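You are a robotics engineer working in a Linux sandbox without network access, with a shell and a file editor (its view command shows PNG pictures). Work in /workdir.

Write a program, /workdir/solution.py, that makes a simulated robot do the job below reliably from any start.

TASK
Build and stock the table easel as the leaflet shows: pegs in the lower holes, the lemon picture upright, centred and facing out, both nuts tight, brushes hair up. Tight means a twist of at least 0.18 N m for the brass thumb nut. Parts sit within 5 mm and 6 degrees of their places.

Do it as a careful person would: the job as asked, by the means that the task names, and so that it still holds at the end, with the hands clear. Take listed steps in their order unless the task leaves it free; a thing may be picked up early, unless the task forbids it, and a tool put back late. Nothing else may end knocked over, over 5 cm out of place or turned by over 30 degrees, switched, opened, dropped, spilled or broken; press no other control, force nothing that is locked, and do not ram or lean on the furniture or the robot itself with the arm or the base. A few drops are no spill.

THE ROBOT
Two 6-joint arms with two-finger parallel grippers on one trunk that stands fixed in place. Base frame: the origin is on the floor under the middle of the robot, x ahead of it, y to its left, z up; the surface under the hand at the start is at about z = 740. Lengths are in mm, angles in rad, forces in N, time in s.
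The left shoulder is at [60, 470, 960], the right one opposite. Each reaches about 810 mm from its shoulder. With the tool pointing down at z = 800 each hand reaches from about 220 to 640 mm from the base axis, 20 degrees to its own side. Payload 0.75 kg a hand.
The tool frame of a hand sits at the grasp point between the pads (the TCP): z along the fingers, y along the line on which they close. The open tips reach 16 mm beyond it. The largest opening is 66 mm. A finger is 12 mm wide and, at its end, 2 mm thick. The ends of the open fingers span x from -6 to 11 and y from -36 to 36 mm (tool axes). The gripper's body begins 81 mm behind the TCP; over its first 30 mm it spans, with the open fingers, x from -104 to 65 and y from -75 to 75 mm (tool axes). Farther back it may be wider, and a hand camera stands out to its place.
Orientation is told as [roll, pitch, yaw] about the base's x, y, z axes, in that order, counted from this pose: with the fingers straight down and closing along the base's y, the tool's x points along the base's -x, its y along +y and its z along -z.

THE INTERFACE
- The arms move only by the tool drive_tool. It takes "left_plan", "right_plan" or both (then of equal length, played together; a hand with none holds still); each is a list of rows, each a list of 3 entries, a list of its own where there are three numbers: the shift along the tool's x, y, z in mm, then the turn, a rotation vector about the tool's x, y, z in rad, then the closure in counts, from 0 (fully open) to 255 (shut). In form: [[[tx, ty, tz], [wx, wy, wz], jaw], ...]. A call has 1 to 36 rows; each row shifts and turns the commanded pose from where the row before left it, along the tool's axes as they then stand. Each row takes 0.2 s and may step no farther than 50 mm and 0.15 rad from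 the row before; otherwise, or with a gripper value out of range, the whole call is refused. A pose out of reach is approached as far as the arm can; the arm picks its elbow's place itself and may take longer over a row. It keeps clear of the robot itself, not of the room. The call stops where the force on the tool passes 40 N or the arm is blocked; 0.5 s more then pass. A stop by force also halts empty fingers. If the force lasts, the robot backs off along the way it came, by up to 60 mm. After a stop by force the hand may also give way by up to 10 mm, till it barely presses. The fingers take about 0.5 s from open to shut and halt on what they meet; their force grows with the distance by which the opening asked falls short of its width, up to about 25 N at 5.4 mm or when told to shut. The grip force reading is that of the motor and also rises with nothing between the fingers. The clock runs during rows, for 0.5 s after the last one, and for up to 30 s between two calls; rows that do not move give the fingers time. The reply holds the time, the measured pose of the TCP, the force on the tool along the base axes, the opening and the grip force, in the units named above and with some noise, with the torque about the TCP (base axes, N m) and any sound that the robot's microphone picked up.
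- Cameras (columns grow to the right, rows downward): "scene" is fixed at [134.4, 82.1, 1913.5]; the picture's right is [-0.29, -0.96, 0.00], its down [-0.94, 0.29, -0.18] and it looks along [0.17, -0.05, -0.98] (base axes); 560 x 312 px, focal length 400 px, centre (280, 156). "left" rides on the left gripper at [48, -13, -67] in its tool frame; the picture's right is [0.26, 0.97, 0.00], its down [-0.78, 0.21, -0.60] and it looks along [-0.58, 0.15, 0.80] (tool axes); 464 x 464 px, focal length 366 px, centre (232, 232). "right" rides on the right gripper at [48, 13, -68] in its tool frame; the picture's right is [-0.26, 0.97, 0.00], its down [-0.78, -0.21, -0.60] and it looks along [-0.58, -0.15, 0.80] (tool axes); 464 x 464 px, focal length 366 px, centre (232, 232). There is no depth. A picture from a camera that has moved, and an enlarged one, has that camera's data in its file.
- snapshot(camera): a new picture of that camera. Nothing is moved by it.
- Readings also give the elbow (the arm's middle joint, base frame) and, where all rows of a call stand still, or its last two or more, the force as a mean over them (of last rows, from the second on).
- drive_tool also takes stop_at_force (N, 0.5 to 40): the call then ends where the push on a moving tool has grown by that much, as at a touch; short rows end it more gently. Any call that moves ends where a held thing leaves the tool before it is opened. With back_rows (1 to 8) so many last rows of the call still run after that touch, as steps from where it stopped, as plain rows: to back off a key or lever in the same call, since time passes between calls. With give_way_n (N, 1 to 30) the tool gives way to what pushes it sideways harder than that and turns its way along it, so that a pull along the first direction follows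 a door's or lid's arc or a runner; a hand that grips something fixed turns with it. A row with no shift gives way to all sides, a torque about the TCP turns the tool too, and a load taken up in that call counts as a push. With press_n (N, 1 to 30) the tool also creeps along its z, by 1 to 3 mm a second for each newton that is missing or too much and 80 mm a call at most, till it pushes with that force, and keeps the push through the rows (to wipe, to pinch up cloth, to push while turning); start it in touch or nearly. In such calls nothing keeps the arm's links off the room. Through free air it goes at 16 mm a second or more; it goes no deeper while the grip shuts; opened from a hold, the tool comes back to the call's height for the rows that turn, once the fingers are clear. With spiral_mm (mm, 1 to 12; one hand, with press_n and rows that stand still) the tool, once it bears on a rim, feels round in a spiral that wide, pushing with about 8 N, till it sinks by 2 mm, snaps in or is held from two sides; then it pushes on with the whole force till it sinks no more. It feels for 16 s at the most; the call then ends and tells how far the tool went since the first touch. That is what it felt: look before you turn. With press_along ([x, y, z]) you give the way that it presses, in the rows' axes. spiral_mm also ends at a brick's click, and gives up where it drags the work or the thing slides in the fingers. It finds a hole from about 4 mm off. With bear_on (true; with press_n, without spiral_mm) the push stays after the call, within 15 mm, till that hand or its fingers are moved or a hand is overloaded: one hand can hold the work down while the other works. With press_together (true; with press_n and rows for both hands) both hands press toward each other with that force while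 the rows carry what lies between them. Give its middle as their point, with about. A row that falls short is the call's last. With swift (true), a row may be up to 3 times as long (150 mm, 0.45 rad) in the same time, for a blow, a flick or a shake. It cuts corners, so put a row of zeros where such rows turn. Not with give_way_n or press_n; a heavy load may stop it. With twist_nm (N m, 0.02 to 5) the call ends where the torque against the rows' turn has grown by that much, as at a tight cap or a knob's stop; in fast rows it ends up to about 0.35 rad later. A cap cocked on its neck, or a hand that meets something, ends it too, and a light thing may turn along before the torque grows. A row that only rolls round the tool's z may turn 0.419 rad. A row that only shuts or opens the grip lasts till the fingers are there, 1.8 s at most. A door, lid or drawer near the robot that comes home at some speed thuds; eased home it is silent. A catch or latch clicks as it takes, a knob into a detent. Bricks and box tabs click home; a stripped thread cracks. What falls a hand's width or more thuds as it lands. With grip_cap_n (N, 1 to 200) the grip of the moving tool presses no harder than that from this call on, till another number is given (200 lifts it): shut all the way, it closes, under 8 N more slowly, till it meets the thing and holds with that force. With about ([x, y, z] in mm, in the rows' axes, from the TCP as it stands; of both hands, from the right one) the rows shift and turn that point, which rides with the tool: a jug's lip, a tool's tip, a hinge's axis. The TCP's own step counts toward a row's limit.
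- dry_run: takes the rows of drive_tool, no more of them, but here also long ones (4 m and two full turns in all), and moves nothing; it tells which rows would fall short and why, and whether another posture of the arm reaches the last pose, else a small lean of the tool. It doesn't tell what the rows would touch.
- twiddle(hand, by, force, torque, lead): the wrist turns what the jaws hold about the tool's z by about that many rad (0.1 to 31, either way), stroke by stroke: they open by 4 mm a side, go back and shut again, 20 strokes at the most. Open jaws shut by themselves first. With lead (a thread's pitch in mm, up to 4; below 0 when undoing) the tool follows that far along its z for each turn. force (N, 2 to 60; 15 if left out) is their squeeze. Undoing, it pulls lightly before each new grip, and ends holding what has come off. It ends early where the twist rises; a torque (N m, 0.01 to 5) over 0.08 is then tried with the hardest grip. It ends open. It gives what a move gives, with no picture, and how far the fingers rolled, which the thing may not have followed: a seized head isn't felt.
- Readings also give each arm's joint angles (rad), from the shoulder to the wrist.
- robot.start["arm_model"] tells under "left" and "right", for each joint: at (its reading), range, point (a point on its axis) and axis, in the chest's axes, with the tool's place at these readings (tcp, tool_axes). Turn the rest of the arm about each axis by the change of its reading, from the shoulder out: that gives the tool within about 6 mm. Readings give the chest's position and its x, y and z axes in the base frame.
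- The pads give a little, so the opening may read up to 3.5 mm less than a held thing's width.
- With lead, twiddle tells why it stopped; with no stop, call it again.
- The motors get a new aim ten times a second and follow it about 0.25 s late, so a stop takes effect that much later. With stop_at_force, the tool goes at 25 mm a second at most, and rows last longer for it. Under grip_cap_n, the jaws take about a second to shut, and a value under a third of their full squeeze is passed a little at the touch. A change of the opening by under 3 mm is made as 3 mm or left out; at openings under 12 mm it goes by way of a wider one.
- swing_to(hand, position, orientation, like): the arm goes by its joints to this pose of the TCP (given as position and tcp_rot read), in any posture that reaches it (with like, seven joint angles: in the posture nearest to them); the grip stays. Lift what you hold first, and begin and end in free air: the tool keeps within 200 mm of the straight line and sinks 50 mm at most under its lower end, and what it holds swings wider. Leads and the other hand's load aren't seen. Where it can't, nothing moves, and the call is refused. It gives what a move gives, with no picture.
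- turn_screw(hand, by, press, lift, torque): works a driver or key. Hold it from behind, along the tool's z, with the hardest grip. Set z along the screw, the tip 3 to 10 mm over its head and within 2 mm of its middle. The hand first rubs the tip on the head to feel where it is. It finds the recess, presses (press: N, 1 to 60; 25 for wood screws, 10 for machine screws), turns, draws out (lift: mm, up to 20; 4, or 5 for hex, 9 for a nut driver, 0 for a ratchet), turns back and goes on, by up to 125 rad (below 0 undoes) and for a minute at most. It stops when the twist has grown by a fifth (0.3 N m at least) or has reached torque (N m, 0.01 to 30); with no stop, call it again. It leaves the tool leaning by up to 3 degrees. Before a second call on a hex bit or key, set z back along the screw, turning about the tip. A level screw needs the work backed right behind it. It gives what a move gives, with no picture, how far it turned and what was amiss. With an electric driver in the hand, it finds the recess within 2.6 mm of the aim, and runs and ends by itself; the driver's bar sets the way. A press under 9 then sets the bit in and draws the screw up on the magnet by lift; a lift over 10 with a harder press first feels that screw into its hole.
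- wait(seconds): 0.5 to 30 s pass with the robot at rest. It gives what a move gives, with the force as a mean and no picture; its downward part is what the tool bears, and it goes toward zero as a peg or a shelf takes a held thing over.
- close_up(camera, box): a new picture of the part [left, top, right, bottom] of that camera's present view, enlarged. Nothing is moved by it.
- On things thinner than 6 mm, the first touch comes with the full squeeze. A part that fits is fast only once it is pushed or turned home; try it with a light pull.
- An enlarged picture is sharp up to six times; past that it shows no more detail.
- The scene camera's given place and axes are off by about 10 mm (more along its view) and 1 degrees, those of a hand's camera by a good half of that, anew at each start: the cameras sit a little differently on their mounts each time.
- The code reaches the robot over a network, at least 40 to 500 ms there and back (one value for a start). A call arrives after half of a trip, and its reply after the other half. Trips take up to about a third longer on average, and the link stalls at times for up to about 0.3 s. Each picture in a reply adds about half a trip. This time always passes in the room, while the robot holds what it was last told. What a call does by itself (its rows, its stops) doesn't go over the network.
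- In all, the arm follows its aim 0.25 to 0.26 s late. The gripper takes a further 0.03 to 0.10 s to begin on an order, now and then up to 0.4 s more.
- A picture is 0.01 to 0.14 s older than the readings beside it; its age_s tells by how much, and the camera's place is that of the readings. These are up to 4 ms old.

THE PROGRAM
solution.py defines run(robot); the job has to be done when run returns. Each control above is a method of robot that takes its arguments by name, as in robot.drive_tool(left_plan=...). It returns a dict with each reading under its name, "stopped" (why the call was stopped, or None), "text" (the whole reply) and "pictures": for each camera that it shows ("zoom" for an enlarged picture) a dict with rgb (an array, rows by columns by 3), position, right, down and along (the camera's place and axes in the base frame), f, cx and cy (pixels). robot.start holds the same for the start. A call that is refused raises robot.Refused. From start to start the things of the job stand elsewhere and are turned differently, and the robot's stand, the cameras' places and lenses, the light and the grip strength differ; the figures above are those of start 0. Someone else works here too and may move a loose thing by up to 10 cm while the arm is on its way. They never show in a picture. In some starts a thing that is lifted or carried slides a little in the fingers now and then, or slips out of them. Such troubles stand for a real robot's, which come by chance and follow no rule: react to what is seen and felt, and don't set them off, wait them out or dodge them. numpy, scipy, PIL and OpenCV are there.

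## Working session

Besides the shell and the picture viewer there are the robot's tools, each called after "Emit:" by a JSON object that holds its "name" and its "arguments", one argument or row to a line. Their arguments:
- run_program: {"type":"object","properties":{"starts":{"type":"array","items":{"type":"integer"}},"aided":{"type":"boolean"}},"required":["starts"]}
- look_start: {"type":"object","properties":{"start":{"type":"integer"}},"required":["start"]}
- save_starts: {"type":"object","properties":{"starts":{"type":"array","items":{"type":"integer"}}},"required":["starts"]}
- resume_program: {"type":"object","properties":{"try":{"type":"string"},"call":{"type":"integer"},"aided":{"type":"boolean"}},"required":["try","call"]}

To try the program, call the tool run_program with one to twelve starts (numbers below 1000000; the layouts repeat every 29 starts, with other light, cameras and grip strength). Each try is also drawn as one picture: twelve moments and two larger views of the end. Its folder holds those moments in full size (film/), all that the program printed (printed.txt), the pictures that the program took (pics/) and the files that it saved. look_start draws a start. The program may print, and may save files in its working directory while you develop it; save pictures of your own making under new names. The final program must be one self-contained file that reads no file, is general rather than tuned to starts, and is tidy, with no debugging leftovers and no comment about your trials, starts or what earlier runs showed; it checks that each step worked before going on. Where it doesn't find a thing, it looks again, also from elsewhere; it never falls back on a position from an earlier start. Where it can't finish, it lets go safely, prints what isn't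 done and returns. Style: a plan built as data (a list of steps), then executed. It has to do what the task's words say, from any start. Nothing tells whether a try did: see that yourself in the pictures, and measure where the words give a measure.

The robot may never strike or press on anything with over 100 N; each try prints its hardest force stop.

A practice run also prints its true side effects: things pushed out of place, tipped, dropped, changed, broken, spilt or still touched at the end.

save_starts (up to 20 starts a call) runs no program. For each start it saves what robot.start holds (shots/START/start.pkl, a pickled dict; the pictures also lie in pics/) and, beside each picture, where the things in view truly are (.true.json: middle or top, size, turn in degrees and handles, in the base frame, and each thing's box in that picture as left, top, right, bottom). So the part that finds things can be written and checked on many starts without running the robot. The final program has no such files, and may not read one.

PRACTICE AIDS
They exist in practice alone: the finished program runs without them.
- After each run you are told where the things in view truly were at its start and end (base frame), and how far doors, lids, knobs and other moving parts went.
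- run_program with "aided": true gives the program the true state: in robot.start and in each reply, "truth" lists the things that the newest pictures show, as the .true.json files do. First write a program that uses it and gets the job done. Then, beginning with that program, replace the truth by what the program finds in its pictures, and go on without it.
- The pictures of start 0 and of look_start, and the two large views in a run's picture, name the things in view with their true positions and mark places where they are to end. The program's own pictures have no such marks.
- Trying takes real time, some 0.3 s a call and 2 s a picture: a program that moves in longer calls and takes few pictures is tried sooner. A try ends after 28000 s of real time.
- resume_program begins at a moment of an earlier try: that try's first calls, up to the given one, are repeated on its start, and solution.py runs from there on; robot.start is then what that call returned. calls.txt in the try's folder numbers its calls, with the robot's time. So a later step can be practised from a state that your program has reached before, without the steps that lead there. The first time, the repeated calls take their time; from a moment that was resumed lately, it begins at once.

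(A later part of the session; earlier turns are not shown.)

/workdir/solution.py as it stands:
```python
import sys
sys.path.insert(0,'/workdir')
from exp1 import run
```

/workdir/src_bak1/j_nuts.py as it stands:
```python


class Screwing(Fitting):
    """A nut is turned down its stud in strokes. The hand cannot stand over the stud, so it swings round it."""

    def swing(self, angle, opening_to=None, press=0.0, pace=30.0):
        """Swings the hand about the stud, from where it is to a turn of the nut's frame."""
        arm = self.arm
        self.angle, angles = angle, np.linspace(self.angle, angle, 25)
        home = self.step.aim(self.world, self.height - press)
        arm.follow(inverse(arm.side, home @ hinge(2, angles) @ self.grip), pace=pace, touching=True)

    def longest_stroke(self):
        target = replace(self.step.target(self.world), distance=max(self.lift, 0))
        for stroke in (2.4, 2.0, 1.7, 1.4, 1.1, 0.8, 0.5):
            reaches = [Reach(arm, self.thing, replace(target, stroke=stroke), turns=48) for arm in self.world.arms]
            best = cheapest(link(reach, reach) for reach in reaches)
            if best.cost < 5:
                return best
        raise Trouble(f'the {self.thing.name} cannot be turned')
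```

```bash
cd /workdir; ls; wc -l src/*.py; cat build.py ed.py
```

```text
__pycache__
build.py
caldata.pkl
caldata2.pkl
calfit.py
calfit2.py
calfit3.py
calposes.pkl
ck
dev.py
dev_loop.py
dg.py
ed.py
errfit.py
exp1.py
fake.py
fingfit.py
fric.py
g2.py
geo18.pkl
geo_fit.pkl
geofit.py
getcal.py
gfit.py
gfit2.py
gfit3.py
harness.py
kin.py
lg.sh
lib.py
mock.py
mont.py
nutcases.pkl
offs.pkl
old_dev.py
old_z_dev.py
ov.py
parts.py
pics
replay.py
rp.py
runs
rv.py
shots
snap
solution.py
src
src_bak1
src_bak2
src_bak3
start0
t1.py
t_a.py
t_b.py
t_c.py
t_cal.py
t_canvas.py
t_d.py
t_e.py
t_find.py
t_goal.py
t_mem.py
t_peg.py
t_plan.py
t_r.py
t_route.py
t_tn.py
t_tr.py
th.py
truth.py
v
vis.py
   167 src/a_geometry.py
   208 src/b_shapes.py
   211 src/c_vision.py
   145 src/d_belief.py
   182 src/e_arm.py
   239 src/f_world.py
   321 src/g_find.py
   289 src/h_grasp.py
   337 src/i_skills.py
   233 src/j_nuts.py
   215 src/k_plan.py
  2547 total
import glob,sys,re
def text(dev=True):
    s=''.join(open(f).read() for f in sorted(glob.glob('/workdir/src/[a-y]_*.py')))
    if dev:return s+'\n\ndef note(*a):\n    pass\n'
    return ''.join(l for l in s.splitlines(True) if not re.match(r'\s*note\(',l) and not l.rstrip().endswith('# note'))
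if __name__=='__main__':
    open('/workdir/lib.py','w').write(text())
    if sys.argv[1:]==['dev']:open('/workdir/solution.py','w').write("import sys\nsys.path.insert(0,'/workdir')\nfrom dev import run\n")
    if sys.argv[1:]==['final']:open('/workdir/solution.py','w').write(text(False))
def sub(f,a,b,n=1):
    f='/workdir/src/'+f if '/' not in f else f
    s=open(f).read();assert s.count(a)>=1,(f,a);open(f,'w').write(s.replace(a,b) if n==0 else s.replace(a,b,n))
def span(f,a,b,new):
    f='/workdir/src/'+f if '/' not in f else f
    s=open(f).read();i=s.index(a);j=s.index(b,i+1) if b else len(s);open(f,'w').write(s[:i]+new+s[j:])
```

```bash
cd /workdir; cat src/j_nuts.py
```

```text
# ---------------------------------------------------------------- the nuts

LEAD = 1.15 / (2 * np.pi)  # mm for each rad
RAIL_THICKNESS = 13.3


def round_stud(arm, seat, grip, start, end):
    """Postures that swing a hand clockwise round a stud, since it cannot stand over it and roll."""
    return inverse(arm.side, seat @ hinge(2, -np.linspace(start, end, 25)[1:]) @ grip)


class Threading(Fitting):
    """A nut is set on its stud and turned under a light push until the stud is in it. Little of the post shows
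    by then, so it is followed by the rail that its stud passes through."""

    def __init__(self, world, step):
        super().__init__(world, step)
        rail, post = world['rail'], world[step.posts[0]]
        hole = min((move(rail.T, y * Y) for y in POSTS.values()), key=lambda hole: norm(hole - post.middle))
        post.put(shift(hole - move(post.T, POST_LENGTH * Z)) @ post.T, [0.7, 0.7, 0.5, 0.004, 0.004, 0.02], rail, shift(hole))
        post.play = post.covariance([0.4, 0.4, 0.1, 0.002, 0.002, 0.01], shift(hole))
        self.things.insert(2, rail)
        rail.loosen()

    def room_needed(self):
        turns = hinge(2, -np.linspace(0, self.step.stroke, 4))
        tools = self.step.aim(self.world) @ turns @ self.spin @ inv(self.thing.local)
        return super().room_needed() + [part for tool in tools for part in hand_at(self.arm, tool, WIDEST)]

    def swing(self, angle):
        seat, grip = self.step.aim(self.world, self.step.entry - 3.5), self.spin @ inv(self.thing.local)
        self.arm.follow(round_stud(self.arm, seat, grip, 0, angle), pace=25, touching=True)
        self.spin = self.spin @ turn(Z, -angle)
        self.thing.loosen(0.3)

    def bear_on(self):
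        self.push(self.step.entry - 3, 2)
        self.swing(self.step.stroke)
        self.watch()
        if self.lift > self.step.entry - 3:
            self.swing(-self.step.stroke)

    def sink(self):
        return True

    def check(self):
        if self.miss() > 3 or self.lift > self.step.entry - 2:
            raise Trouble(f'the {self.thing.name} is not on its stud')


class Tightening:
    """A nut is run down its stud in strokes, until the hardest grip slips on it."""

    def __init__(self, world, step):
        self.world, self.step, self.nut = world, step, world[step.thing]
        self.nut.put(self.nut.T, doubt(2, 0.01), world['rail'])
        self.nut.play = self.nut.covariance([1, 1, 0.7, 0.006, 0.006, 0.001], self.nut.T)
        self.stroke, self.carry, self.grip = self.longest_stroke()
        self.arm, self.turned, self.first_lifts = self.carry.arm, 0.0, []

    @property
    def seat(self):
        return pose(self.step.aim(self.world)[:3, :3], self.nut.T[:3, 3])

    @property
    def lift(self):
        return move(inv(self.world['rail'].T), self.nut.T[:3, 3])[2] - RAIL_THICKNESS

    @property
    def left(self):
        """The lift as the last few pictures and the turns since then tell it."""
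        return np.median(self.first_lifts[-5:]) - LEAD * self.turned

    @property
    def slipped(self):
        """How much farther the nut would have come in the last strokes if it had followed them."""
        lifts = self.first_lifts[-int(2.4 / (LEAD * self.stroke)) - 2:]
        return np.median(lifts[-3:]) - np.median(lifts[:3])

    def longest_stroke(self):
        lift, choices = np.clip(self.lift, 0, self.step.entry), []
        seated = self.seat @ shift(0, 0, -lift)
        for stroke in (2.4, 2.0, 1.7, 1.4, 1.1, 0.8, 0.6, 0.4):
            target = Target(seated @ shift(0, 0, 1.5), seated[:3, 2], lift, stroke=stroke)
            reaches = [Reach(arm, self.nut, target) for arm in self.world.arms]
            choices.append((stroke, cheapest(link(reach, reach) for reach in reaches)))
        stroke, carry = min(choices, key=lambda choice: choice[1].cost + 6 / choice[0])
        note('strokes', [(s, c.cost) for s, c in choices], stroke)
        if carry.cost == np.inf:
            raise Trouble(f'the {self.nut.name} cannot be turned')
        return stroke, carry, inv(seated) @ carry.pick.tool

    def watch(self):
        for share in (1, 2, 3):
            self.nut.loosen(share)
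            self.world['rail'].loosen(share)
            seen = self.world.look(self.arm.camera, [self.world['rail'], self.nut])
            note('  see', list(seen.values()), self.nut.quality, self.world['rail'].quality, self.lift, self.step.lift(self.world))
            if seen[self.nut]:
                self.first_lifts.append(self.lift + LEAD * self.turned)
                return
        raise Trouble(f'the {self.nut.name} is not seen on its stud')

    def begin(self):
        arm = self.arm
        if arm_clearance(arm, arm.q[None], [(self.nut.shape, self.nut.T)])[0] < 15:
            withdraw(arm, self.carry.pick.opening)
        park(self.world.other(arm))
        arm.open(self.carry.pick.opening)
        travel_to(arm, backed(self.seat @ self.grip, RETREAT))
        self.watch()
        arm.go(self.seat @ self.grip)
        self.watch()

    def turn(self, pieces):
        """Makes a stroke, lets go and swings back; gives the mean twist that was read. Slipping fingers may walk
        along the nut and would then drag the easel, so the stroke ends early if they do."""
        arm, seat, angle, twists = self.arm, self.seat, 0.0, []
        arm.settle(seat @ self.grip, -6 * arm.T[:3, 2], 2.2)
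        start = gap(arm.T, seat @ self.grip)  # note
        arm.shut(200)
        if not -5 < arm.width - self.carry.width < 2.5:
            raise Trouble(f'the {self.nut.name} was not grasped well')
        grip = inv(seat) @ arm.T
        for goal in np.linspace(0, self.stroke, pieces + 1)[1:]:
            arm.follow(round_stud(arm, seat, grip, angle, goal), pace=40 if pieces == 1 else 25, touching=True)
            angle, (force, torque) = goal, arm.wrench
            twists.append((torque + np.cross(arm.T[:3, 3] - self.nut.middle, force) / 1000) @ seat[:3, 2])
            walked = gap(arm.T, seat @ turn(Z, -angle) @ grip)
            note('    piece', angle, twists[-1], force, walked[:3]) if pieces > 1 else 0  # note
            if norm(walked[:3]) > 4:
                break
        note('stroke', self.lift, self.left, angle, start[:3], walked[:3], np.mean(twists))
        self.turned += angle
        self.nut.local = self.nut.local @ shift(0, 0, -LEAD * angle * (pieces == 1))
        arm.open(min(self.carry.pick.opening, 46))
        arm.follow(round_stud(arm, self.seat, self.grip, angle, 0.08), round_stud(arm, self.seat, self.grip, 0.08, 0),
                   pace=(60, 12))
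        self.watch()
        return np.mean(twists)

    def run(self):
        try:
            self.begin()
            while self.left > 2 and LEAD * self.turned < self.step.entry and not (self.left < 3 and self.slipped > 0.8):
                self.turn(1)
            enough, twists = self.turned + (min(self.left, 2) + 1.1) / LEAD, []
            while self.turned < enough and not (len(twists) > 3 and min(twists[-2:]) > np.mean(twists[:2]) + 0.1):
                twists.append(self.turn(int(self.stroke / 0.5) + 1))
                if len(twists) > 5 and self.slipped > 1.7:
                    break
            if self.left > 2.8:
                raise Trouble(f'the {self.nut.name} does not get tight')
        finally:
            withdraw(self.arm, self.carry.pick.opening)


# ---------------------------------------------------------------- centring the canvas

FINGERTIPS = np.array([3.7, 0.0, 16.0])


def nudging_postures(arm, point, way, length):
    """Postures, the easiest first, in which shut fingers are at a point and can push along a way from there."""
    random, count = arm.world.random, 3000
    tools = swing(Z, way) @ hinge(2, random.uniform(-np.pi, np.pi, count)) @ hinge(1, random.uniform(0, 1.5, count))
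    tools = shift(point) @ tools @ hinge(2, random.uniform(-np.pi, np.pi, count)) @ shift(-FINGERTIPS)
    postures, ends = inverse(arm.side, tools), inverse(arm.side, shift(length * way) @ tools)
    ease = np.minimum(np.minimum(slack(postures), slack(ends)), 0.35) + 0.15 * tools[:, :3, 2] @ way
    order = np.argsort(-ease)[:300]
    order = order[np.minimum(slack(postures[order]), slack(ends[order])) > 0.05]
    return postures[order], ends[order]


class Centring:
    """The canvas creeps while the nuts are turned; shut fingers slide it back to the middle of the ledge."""

    def __init__(self, world, step):
        self.world, self.step, self.canvas = world, step, world[step.thing]
        self.things = [world['base'], world['ledge'], self.canvas]

    @property
    def offset(self):
        return np.mean([move(inv(middle), self.canvas.middle)[1]
                        for middle in (self.world['ledge'].T, self.world['base'].T @ EASEL)])

    def watch(self, arm):
        self.canvas.play = self.canvas.covariance([0.3, 4, 0.1, 0.003, 0.01, 0.01], self.canvas.T)
        self.canvas.loosen()
        seen = self.world.look(arm.camera, self.things)[self.canvas]
        note('  canvas', seen, self.canvas.quality, self.offset)
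        return seen

    def view(self, arm, beside=()):
        """Takes a camera to where it sees the front of the canvas."""
        for _ in range(3):
            postures = viewpoints(arm, self.canvas.middle, (280, 460), (0.5, 1.5), 4000)
            postures = postures[(forward(arm.side, postures) @ arm.camera.local)[:, :3, 2] @ self.canvas.T[:3, 0] > 0.5]
            postures = postures[arm_clearance(arm, postures, list(beside)) > 20]
            if reach_any(arm, postures) and self.watch(arm):
                return
        raise Trouble('the canvas is not seen on the easel')

    def slide(self):
        world, side, length = self.world, np.sign(self.offset), abs(self.offset) + 14
        way = -side * self.canvas.T[:3, 1]
        for arm in world.arms[::int(side)]:
            starts, ends = nudging_postures(arm, move(self.canvas.T, (-1, side * 104, 50)), way, length)
            clear = arm_clearance(arm, ends, world.placed([self.canvas]), 0) > 5
            park(world.other(arm))
            arm.open(0)
            if reach_any(arm, starts[clear], 8):
                break
        else:
            raise Trouble('the canvas cannot be pushed')
        observer, start, pushed = world.other(arm), arm.T, 9.0
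        self.watch(arm)
        self.view(observer, arm.placed())
        while side * self.offset > 1 and pushed < length + 16:
            pushed += np.clip(side * self.offset * 0.7, 1.5, 6)
            arm.go(shift(pushed * way) @ start, 2, touching=True)
            self.watch(observer)
        arm.go(start, 6)

    def run(self):
        self.view(nearer_arm(self.world, self.canvas.middle))
        for _ in range(3):
            if abs(self.offset) > 2:
                self.slide()
        if abs(self.offset) > 4:
            raise Trouble('the canvas is not centred')
```

```bash
cd /workdir; cat src/k_plan.py
```

```text
# ---------------------------------------------------------------- the plan

BOTH, FLAT, RAIL_TOP = tuple(POSTS), np.eye(4), POST_LENGTH + 13.1
PEG_PLACES = {name: shift(11, y, PEG_HOLE) @ turn(Y, -np.pi / 2) for name, y in POSTS.items()}
WELL_PLACES = {colour: shift(*at, PLATE_Z + 1) for colour, at in WELLS.items()}
PLAN = [
    Step('upright 1', Fitting, EASEL, shift(0, -70, 0), SOCKET_DEPTH + 15, SOCKET_DEPTH, 0.9),
    Step('upright 2', Fitting, EASEL, shift(0, 70, 0), SOCKET_DEPTH + 15, SOCKET_DEPTH, 0.9),
    Step('peg 1', Fitting, EASEL, PEG_PLACES['upright 1'], 35, 18, 0.9, BOTH[:1], out=(-1, 0, 0)),
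    Step('peg 2', Fitting, EASEL, PEG_PLACES['upright 2'], 35, 18, 0.9, BOTH[1:], out=(-1, 0, 0)),
    Step('ledge', Fitting, EASEL, shift(0, 0, 62.3), STUD_TOP - 50, POST_LENGTH - 62.3, 1.3, BOTH),
    Step('canvas', Fitting, EASEL, shift(-15.5, 0, 76.5), 25, 7, 1.8, BOTH, out=(-0.25, 0, 1), slant=0.14),
    Step('clamp', Fitting, EASEL, shift(0, 0, 198), STUD_TOP - 186, POST_LENGTH - 206, 1.3, BOTH),
    Step('rail', Fitting, EASEL, shift(0, 0, POST_LENGTH), 38, STUD_TOP - POST_LENGTH, 0.9, BOTH),
    Step('nut 1', Threading, EASEL, shift(0, -70, RAIL_TOP), 27, 12.2, 0.6, BOTH[:1], stroke=0.5),
    Step('nut 1', Tightening, EASEL, shift(0, -70, RAIL_TOP), 27, 12.2, 0.6, BOTH[:1]),
    Step('nut 2', Threading, EASEL, shift(0, 70, RAIL_TOP), 27, 12.2, 0.6, BOTH[1:], stroke=0.5),
    Step('nut 2', Tightening, EASEL, shift(0, 70, RAIL_TOP), 27, 12.2, 0.6, BOTH[1:]),
    Step('canvas', Centring, EASEL, shift(-15.5, 0, 76.5), 25, 7, 1.8, BOTH),
    Step('green pot', Fitting, FLAT, WELL_PLACES['green'], 34, 19, 0.9),
    Step('yellow pot', Fitting, FLAT, WELL_PLACES['yellow'], 34, 19, 0.9),
    Step('cup', Fitting, FLAT, WELL_PLACES['teal'], 34, 19, 1.5),
    Step('red brush', Fitting, FLAT, WELL_PLACES['red'], 34, 19, 1.5, lean=16),
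    Step('blue brush', Fitting, FLAT, WELL_PLACES['blue'], 34, 19, 1.5, lean=16)]
FITTINGS = [step for step in PLAN if issubclass(step.skill, Fitting)]
TWINS = {'upright 1': 'upright 2', 'peg 1': 'peg 2', 'nut 1': 'nut 2'}
MIDDLE = (-150, 150)


def imagined(world, moves=()):
    """A copy of the world in which some things have been moved."""
    dream = copy.deepcopy(world, {id(world.robot): world.robot})
    for name, T in moves:
        dream.relocate(dream[name], T)
    return dream


def rehearse(dream, last=None):
    """Goes through the plan in an imagined world; gives the steps whose things cannot be fetched."""
    blocked = []
    for step in FITTINGS[:last]:
        if step.thing not in dream.done:
            if plan_fetch(dream, dream[step.thing], step.target(dream)).cost == np.inf:
                blocked.append(step.thing)
            dream.relocate(dream[step.thing], step.home(dream))
    return blocked


def deal_twins(world):
    """Gives like things to those of their places that are reached more easily."""
    dream = imagined(world)
    for step, following in zip(FITTINGS, FITTINGS[1:]):
        if TWINS.get(step.thing) == following.thing and step.thing not in world.done:
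            costs = np.array([[min(plan_fetch(dream, dream[one.thing], other.target(dream)).cost, 50)
                               for other in (step, following)] for one in (step, following)])
            note('twins', step.thing, costs.ravel())
            if costs.trace() > costs[::-1].trace() + 0.5:
                for each in (world, dream):
                    each.swap(step.thing, following.thing)
        if step.thing not in world.done:
            dream.relocate(dream[step.thing], step.home(dream))


def loose_neighbours(world, thing):
    """The things of the job that still lie about and may bar the way to a thing, the likeliest first."""
    others = [world[step.thing] for step in FITTINGS if step.thing not in world.done and step.thing != thing.name]
    apart = {other: norm(other.middle - thing.middle) - other.shape.radius for other in others if other.found}
    return [other for other in sorted(apart, key=apart.get)[:3] if apart[other] < thing.shape.radius + 150]


def clearings(world, thing):
    """Carries, of a thing or of its neighbours, that may make it easier to fetch."""
    for each in [thing] + loose_neighbours(world, thing):
        ys = (-800, world['base'].T[1, 3] - 330) if each.kind == 'canvas' else MIDDLE if each is thing else (-500, 600)
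        for carry in plan_moves(world, each, ys)[:4]:
            yield each, carry


def unblocking(world, blocked, name):
    """A thing and a carry of it after which fewer things are blocked."""
    order = [step.thing for step in FITTINGS]
    for thing, carry in clearings(world, world[name]):
        last = max(order.index(name), order.index(thing.name)) + 1
        if set(rehearse(imagined(world, [(thing.name, carry.target.T)]), last)) <= set(blocked) - {name}:
            return thing, carry
    return None


def make_room(world):
    """Moves what would be out of reach, or in the way, when the easel stands."""
    blocked = rehearse(imagined(world))
    note('blocked', blocked)
    for name in list(blocked):
        found = unblocking(world, blocked, name)
        if found:
            bring(*found)
            blocked.remove(name)
    deal_twins(world)


def bring(thing, carry):
    take(thing, carry)
    set_down(carry.arm, carry.target)


def clear_the_way(world, thing, target):
    """Moves a thing that cannot be fetched as it lies, or one that bars the way to it."""
    for moved, carry in clearings(world, thing):
        dream = imagined(world, [(moved.name, carry.target.T)])
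        if plan_fetch(dream, dream[thing.name], target).cost < np.inf:
            return bring(moved, carry)
    for place in free_places(world, thing, 3, MIDDLE):
        carry = plan_fetch(world, thing, on_table(place))
        if carry.cost < np.inf:
            return bring(thing, carry)
    raise Trouble(f'there is no way to grasp the {thing.name}')


def fetch(world, step):
    """Gets a thing into a hand that can take it to its place; after setbacks, by a new grasp."""
    thing, anew = world[step.thing], world.setbacks % 3 == 2
    for _ in range(7):
        for needed in (world['base'], thing):
            if not needed.found:
                sweep(world, [needed], needed.last_seen)
        arm, target = world.holder_of(thing), step.target(world)
        if arm and not anew and Reach(arm, thing, target, held=True).station(0).cost < np.inf:
            return arm
        carry, anew = plan_fetch(world, thing, target), False
        if carry.target is target:
            take(thing, carry)
        elif carry.cost < np.inf:
            bring(thing, carry)
        elif arm:
            put_aside(arm)
        else:
            clear_the_way(world, thing, target)
        note(world)
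    raise Trouble(f'the {thing.name} could not be got hold of')


def put_aside(arm):
    places = [on_table(T) for T in free_places(arm.world, arm.load, 60, (-500, 500))]
    set_down(arm, min(places, key=lambda place: Reach(arm, arm.load, place, turns=12, held=True).station(0).cost))


def recover(world):
    """Notes what a hand has lost, and opens the empty hands."""
    for arm in world.arms:
        if arm.load:
            arm.send([arm.sent] * 3)
        if arm.load and arm.width < 3:
            print(f'the {arm.load.name} has slipped out of the hand')
            arm.load.lose()
            arm.load = None
        if not arm.load and arm.width < 10:
            arm.open(40)


def carry_out(world, step):
    for world.setbacks in range(9):
        try:
            step.skill(world, step).run()
            world.done.append(step.thing)
            return
        except (Trouble, world.robot.Refused) as trouble:
            print(f'{step.thing}: {trouble}')
            note('TROUBLE', trouble)
            recover(world)
    raise Trouble(f'the {step.thing} could not be put in its place')


def inspect(world):
    """Looks at the easel from several sides; gives the steps whose things are not seen in their places."""
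    base, seen = world['base'], set()
    things = [base] + [world[step.thing] for step in FITTINGS]
    for side in (1, 1, -1, -1, -1, 1, -1, 1):
        if len(seen) < len(things):
            unseen = next(thing for thing in things if thing not in seen)
            arm = nearer_arm(world, side * Y)
            postures = viewpoints(arm, (unseen.middle + world['canvas'].middle) / 2, (300, 460), (0.4, 1.4), 4000)
            if reach_any(arm, postures):
                for thing in things:
                    thing.loosen(0.3)
                seen.update(thing for thing, shown in world.look(arm.camera, things).items() if shown)
                note('unseen', [thing.name for thing in things if thing not in seen])
    return [step for step in FITTINGS if not step.sits(world, 5)]


def let_go(world):
    """Puts down what a hand still holds, and takes both hands away."""
    for arm in sorted(world.arms, key=lambda arm: arm.load is None):
        try:
            if arm.load:
                put_aside(arm)
            park(arm)
        except (Trouble, world.robot.Refused) as trouble:
            print(trouble)
            withdraw(arm, WIDEST) if arm.load else None


def run(robot):
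    world = World(robot)
    try:
        survey(world)
        make_room(world)
        for step in PLAN:
            carry_out(world, step)
        for step in inspect(world):
            print(f'Not done: the {step.thing} has left its place')
    except (Trouble, robot.Refused) as trouble:
        print(f'{trouble}. Not done:', ', '.join(dict.fromkeys(step.thing for step in PLAN[len(world.done):])))
    let_go(world)
```

```bash
cd /workdir; cat src/i_skills.py
```

```text
# ---------------------------------------------------------------- taking things and leaving them

GRIPS = {'peg': 20, 'cup': 10, 'yellow pot': 15, 'green pot': 15, 'red brush': 15, 'blue brush': 15}


def raised(T, height):
    return shift(0, 0, height) @ T


def travel_to(arm, tool):
    q = inverse(arm.side, tool)
    if slack(q) < -0.05:
        raise Trouble(f'the {arm.name} arm does not reach there')
    travel(arm, q)


def hold(arm, thing, grasp):
    """Lets a thing ride on the tool, centred and squared up by the fingers."""
    step, pad = gap(arm.T, thing.T @ grasp) * (1, 0, 1, 0, 1, 0), arm.T @ shift(PAD)
    thing.put(nudge(arm.T, step) @ inv(grasp), [2, 1.5, 2, 0.03, 0.05, 0.03], arm.joints, pad)
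    arm.load, thing.handled = thing, True
    thing.play = thing.covariance([4, 0.5, 4, 0.03, 0.1, 0.03], pad)


def see_load(arm):
    """Measures how a thing sits in the hand."""
    for share in (2, 3, 0):
        seen = arm.world.look(arm.camera, [arm.load])[arm.load]
        note('held', seen, arm.load.quality, arm.width, gap(inv(arm.load.local), arm.grasp) * (1, 1, 1, 57, 57, 57))
        if seen is not False:
            break
        arm.load.loosen(share)


def withdraw(arm, opening):
    arm.load = None
    arm.open(opening)
    arm.go(backed(arm.T, RETREAT), 20)


def take(thing, carry):
    """Grasps a thing, from where it rests or from the other hand, and lifts it."""
    arm, world, pick, planned = carry.arm, carry.arm.world, carry.pick, thing.T
    giver, grasp, lying = world.holder_of(thing), inv(planned) @ pick.tool, thing.parent is None
    approach = forked(pick.lean) @ grasp
    note('take', thing.name, arm.name, carry.cost, 'lean', pick.lean, 'open', pick.opening, 'pad', move(grasp, PAD), 'along', grasp[:3, 2], carry.target.kind)
    arm.grasp = grasp  # note
    if not giver:
        park(world.other(arm))
    arm.open(pick.opening)
    travel_to(arm, backed(planned @ approach, HOVER))
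    seen = scan(arm).get(thing)
    note('hover', seen, thing.quality, thing.found and gap(planned, thing.T))
    if giver and not seen:
        thing.loosen(2)
        see_load(giver)
        seen = scan(arm).get(thing)
    if not seen or np.abs(thing.T @ approach - planned @ approach).max() > 15:
        raise Trouble(f'the {thing.name} is not where it was')
    arm.go(backed(thing.T @ approach, 25), 20)
    seen = world.look(arm.camera, [thing])
    note('near', seen[thing], thing.quality, gap(planned, thing.T))
    if seen[thing] is False and thing.quality < 0.35:
        arm.go(backed(arm.T, HOVER - 25), 20)
        raise Trouble(f'the {thing.name} is not where it was')
    arm.settle(thing.T @ approach, -6 * arm.T[:3, 2])
    note('at', gap(arm.T, thing.T @ approach))
    if pick.lean:
        arm.go(thing.T @ tipped(pick.lean) @ grasp, 4)
        arm.shut(6)
    arm.shut(GRIPS.get(thing.kind, 200))
    note('shut', arm.width, carry.width, gap(arm.T, thing.T @ tipped(pick.lean) @ grasp))
    if not -5 < arm.width - carry.width < 2.5:
        withdraw(arm, pick.opening)
        raise Trouble(f'the {thing.name} was not grasped well')
    world.relocate(thing, thing.T @ tipped(pick.lean))
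    hold(arm, thing, grasp)
    if giver:
        withdraw(giver, giver.width + 20)
    elif lying:
        arm.go(shift(35 * (thing.T[:3, 2] if pick.lean else Z)) @ arm.T, 10)
    see_load(arm)


def set_down(arm, target):
    """Brings what a hand holds to a place on the table, or holds it out for the other hand."""
    world, thing, station = arm.world, arm.load, station_for(arm, target)
    park(world.other(arm))
    if target.kind == 'aloft':
        travel_to(arm, station.tool)
        see_load(arm)
        return
    spot = station.tool @ thing.local
    spot = raised(spot, TABLE_Z - thing.shape.bottom(spot))
    travel_to(arm, raised(station.tool, 30))
    scan(arm)
    arm.settle(raised(spot, 4) @ inv(thing.local), 6 * Z)
    arm.go(raised(spot, -1.5) @ inv(thing.local), 2, touching=True)
    note('down', gap(thing.T, spot))
    spot[:2, 3] = thing.T[:2, 3]
    thing.put(spot, [2, 2, 0.2, 0.003, 0.003, 0.03])
    thing.play = None
    withdraw(arm, station.opening)
    seen = scan(arm)
    note('left', seen.get(thing), thing.quality, thing.found and gap(thing.T, spot))


# ---------------------------------------------------------------- fitting things in

@dataclass
class Step:
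    """A thing, the skill that fits it, and its place in a frame on the base. It is free at clear mm out of its
    place, meets the base or the posts at entry mm, and may then be off sideways by the leeway. It is brought
    in leaning forward by the slant and then turned by the stroke, and may end up askew by lean degrees."""
    thing: str
    skill: type
    frame: np.ndarray
    place: np.ndarray
    clear: float
    entry: float
    leeway: float
    posts: tuple = ()
    out: tuple = (0, 0, 1)
    slant: float = 0.0
    stroke: float = 0.0
    lean: float = 5.5

    def way(self, world):
        return (world['base'].T @ self.frame)[:3, :3] @ unit(self.out)

    def on_posts(self, world, lift):
        """Where the posts pass the thing when it is that far out: as they should stand, and as they do."""
        height = min(self.place[2, 3] + lift * self.out[2], STUD_TOP)
        return (np.array([move(world['base'].T @ EASEL, (0, POSTS[name], height)) for name in self.posts]),
                np.array([move(world[name].T, height * Z) for name in self.posts]))

    def aim(self, world, lift=0.0, drawn=0.7):
        """The thing's pose on its way in. The posts have play, and a thing that slides on them draws them upright."""
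        T = shift(lift * self.way(world)) @ world['base'].T @ self.frame @ self.place @ turn(Y, -self.slant)
        if not self.posts:
            return T
        ideal, actual = self.on_posts(world, lift)
        actual += (ideal - actual) * np.clip((self.entry - 20 - lift) / 30, 0, drawn)
        if len(self.posts) > 1:
            twist = swing(ideal[1] - ideal[0], actual[1] - actual[0])
        else:
            twist = swing((world['base'].T @ EASEL)[:3, 2], world[self.posts[0]].T[:3, 2])
        return shift(actual.mean(0)) @ twist @ shift(-ideal.mean(0)) @ T

    def lift(self, world):
        """How far the thing is out of its place, along its way in."""
        return (world[self.thing].T[:3, 3] - self.aim(world)[:3, 3]) @ self.way(world)

    def home(self, world):
        return self.aim(world) @ turn(Y, self.slant)

    def mouths(self, world, lift):
        """The things that it goes into or onto, each with the point where it meets them."""
        if not self.posts:
            return {world['base']: self.aim(world, max(lift, self.entry))[:3, 3]}
        return dict(zip([world[name] for name in self.posts], self.on_posts(world, lift)[1]))

    def target(self, world):
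        way = unit(self.aim(world, self.clear)[:3, 3] - self.aim(world)[:3, 3])
        return Target(self.aim(world), way, self.clear, stroke=self.stroke)

    def sits(self, world, within=4.5):
        """Whether the thing is in its place."""
        thing = world[self.thing]
        homes = self.aim(world, drawn=0) @ turn(Y, self.slant) @ symmetries(thing.shape, 180)
        lean = np.degrees(Rotation.from_matrix((inv(thing.T) @ homes)[:, :3, :3]).magnitude().min())
        note('astray', thing.name, (thing.T[:3, 3] - homes[0, :3, 3]) @ (world['base'].T @ self.frame)[:3, :3], lean)
        return norm(thing.T[:3, 3] - homes[0, :3, 3]) < within and lean < self.lean


def foresee(observer, q, thing, mouths):
    """How well a thing's place against some mouths would be known after a look from a posture."""
    world, belief, joints = observer.world, observer.world.belief, observer.joints
    before = belief.state()
    joints.moved(q - joints.errors[0])
    for each in [thing, *mouths]:
        line = outline(world.lenses[observer.name], observer.camera.T, each.shape, each.T, world.backdrop([each]), 100)
        if line and len(line.slopes) > 25:
            information = line.slopes.T @ line.weights(np.ones(len(line.slopes))) @ line.slopes
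            belief.P = belief.narrowed(relative(each, observer.camera), information)
    slopes = np.vstack([(adjoint(shift(-point)) @ (thing.slopes() - host.slopes()))[:3] for host, point in mouths.items()])
    variance = np.sum(slopes @ belief.P * slopes) / len(mouths)
    belief.restore(before)
    return np.sqrt(variance)


def post_observer(observer, thing, mouths, beside=()):
    """Takes a camera to where it sees most of a thing at some mouths and is not in the way."""
    if observer.width < 50 and arm_clearance(observer, observer.q[None], observer.world.obstacles(observer), WIDEST)[0] > 5:
        observer.open(WIDEST)
    postures = viewpoints(observer, np.mean(list(mouths.values()), 0), (160, 400), (0.2, 1.6), 8000)[:200]
    postures = postures[arm_clearance(observer, postures, observer.world.obstacles(observer) + list(beside)) > 20][:30]
    doubts = [foresee(observer, q, thing, mouths) for q in postures]
    note('views', len(postures), np.sort(doubts)[:4])
    if not reach_any(observer, postures[np.argsort(doubts)], 15):
        raise Trouble(f'the {thing.name} cannot be watched')


class Fitting:
    """One hand brings a thing into its place while the other hand's camera watches."""

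    def __init__(self, world, step):
        self.world, self.step, self.thing, self.arm = world, step, world[step.thing], fetch(world, step)
        self.observer, target = world.other(self.arm), step.target(world)
        station = station_for(self.arm, target)
        self.opening, self.spin = station.opening, inv(target.T) @ station.tool @ self.thing.local
        self.things = [self.thing, *step.mouths(self.world, 0)] + [self.world['base']] * bool(step.posts)

    def tool(self, lift):
        return self.step.aim(self.world, lift) @ self.spin @ inv(self.thing.local)

    @property
    def lift(self):
        return self.step.lift(self.world)

    def miss(self):
        """How far the thing is off its way in, sideways at the mouths and in its turn."""
        error = self.step.aim(self.world, self.lift) @ self.spin @ inv(self.thing.T)
        points = np.array(list(self.step.mouths(self.world, self.lift).values()))
        tilt = norm(Rotation.from_matrix(error[:3, :3]).as_rotvec())
        return max(norm(move(error, points) - points).max(), tilt * 20)

    def room_needed(self):
        return [part for lift in np.linspace(0, self.step.clear, 5) for part in hand_at(self.arm, self.tool(lift), WIDEST)]

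    def post_observer(self):
        post_observer(self.observer, self.thing, self.step.mouths(self.world, self.lift), self.room_needed())

    def watch(self, wide=False):
        """Measures the thing and what it goes onto with both cameras. True if the observer saw the thing."""
        world, camera = self.world, self.observer.camera
        mouths = self.step.mouths(world, max(self.lift, 0)).values()
        pictures = [world.picture(camera)] if wide else []
        pictures += [world.picture(camera, point + box(*[(-28, 28)] * 3)) for point in mouths]
        seen = world.study(pictures + [world.picture(self.arm.camera)], self.things[::-1])
        note('watch lift %.1f miss %.2f' % (self.lift, self.miss()), self.report(), [each.quality for each in self.things], ''.join({True: '+', False: 'x', None: '-'}[s] for s in seen[self.thing]))
        return any(seen[self.thing][:-1])

    def report(self):  # note
        return gap(self.step.aim(self.world, self.lift), self.thing.T @ inv(self.spin)) * (1, 1, 1, 57, 57, 57)  # note

    def watch_anew(self):
        for _ in range(3):
            self.post_observer()
            if self.watch(wide=True):
                return True
            self.thing.loosen()
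        return False

    def align(self):
        """Brings the thing just short of the mouths."""
        for _ in range(4):
            self.arm.run_up(self.tool(self.step.entry + 2.5), 7 * self.step.way(self.world))
            if self.miss() < self.step.leeway:
                break
        note('  align', _ + 1, self.lift, self.miss())

    def push(self, lift, pace=4.0):
        self.arm.go(self.tool(lift), pace, touching=True)
        note('push', lift, self.lift, self.arm.excess() * 1000)
        for each in self.things:
            each.loosen(0.2 if each in (self.thing, self.world['base']) else 1)

    def bear_on(self):
        self.push(self.step.entry - 5.5, 2)

    def enter(self):
        """Tries the thing against the mouths until it goes in a little."""
        for attempt in range(9):
            self.align()
            if (attempt % 3 == 2 or not self.watch()) and not self.watch_anew():
                break
            if self.miss() > self.step.leeway:
                self.align()
            self.bear_on()
            if self.lift < self.step.entry - 3:
                self.watch()
                if self.lift < self.step.entry - 2.5:
                    return True
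        return False

    def sink(self):
        """Moves the thing along its way in, piece by piece. False if it gets stuck."""
        stalls, piece = 0, 14
        while self.lift > 1.2 and stalls < (3 if self.lift > 2.2 else 1):
            before = self.lift
            self.push(max(before - piece, -2))
            if not self.watch(wide=True):
                self.watch_anew()
            stalls, piece = (stalls + 1, 7) if self.lift > before - 1 else (0, 28)
        return self.lift < 3

    def begin(self):
        """Brings the thing before its place, unless it is on its way in already."""
        if self.miss() > 5 or self.lift > self.step.clear:
            park(self.observer)
            travel_to(self.arm, self.tool(self.step.clear))
            self.thing.loosen(0.3)
            self.world.look(self.arm.camera, self.things)
        if not self.watch_anew():
            raise Trouble(f'the {self.thing.name} is not seen in the hand')

    def rest(self):
        thing, slant = self.thing, self.step.slant
        thing.put(thing.T @ turn(Y, slant), doubt(1, 0.015), self.world['base'])
        thing.play = thing.covariance([0.3, 0.3, 0.1, 0.008, 0.008 + slant / 3, 0.015], shift(move(thing.T, 18 * Z)))
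        if self.step.posts:
            thing.play += thing.covariance([0, 0, 0, 0.006, 0.008, 0], self.world['base'].T @ EASEL @ shift(18 * Z))

    def leave(self):
        self.rest()
        withdraw(self.arm, self.opening)
        if not self.watch(wide=True) and not self.watch_anew():
            self.thing.lose()
            raise Trouble(f'the {self.thing.name} is not seen in its place')

    def check(self):
        if not self.step.sits(self.world, 4.5 + 2.5 * (self.thing.kind == 'canvas')):
            raise Trouble(f'the {self.thing.name} does not sit in its place')

    def run(self):
        self.begin()
        try:
            if not ((self.lift < self.step.entry - 3 or self.enter()) and self.sink()):
                raise Trouble(f'the {self.thing.name} does not go in')
        except Trouble:
            self.arm.go(self.tool(self.step.clear), 6, touching=True)
            raise
        self.leave()
        self.check()
```

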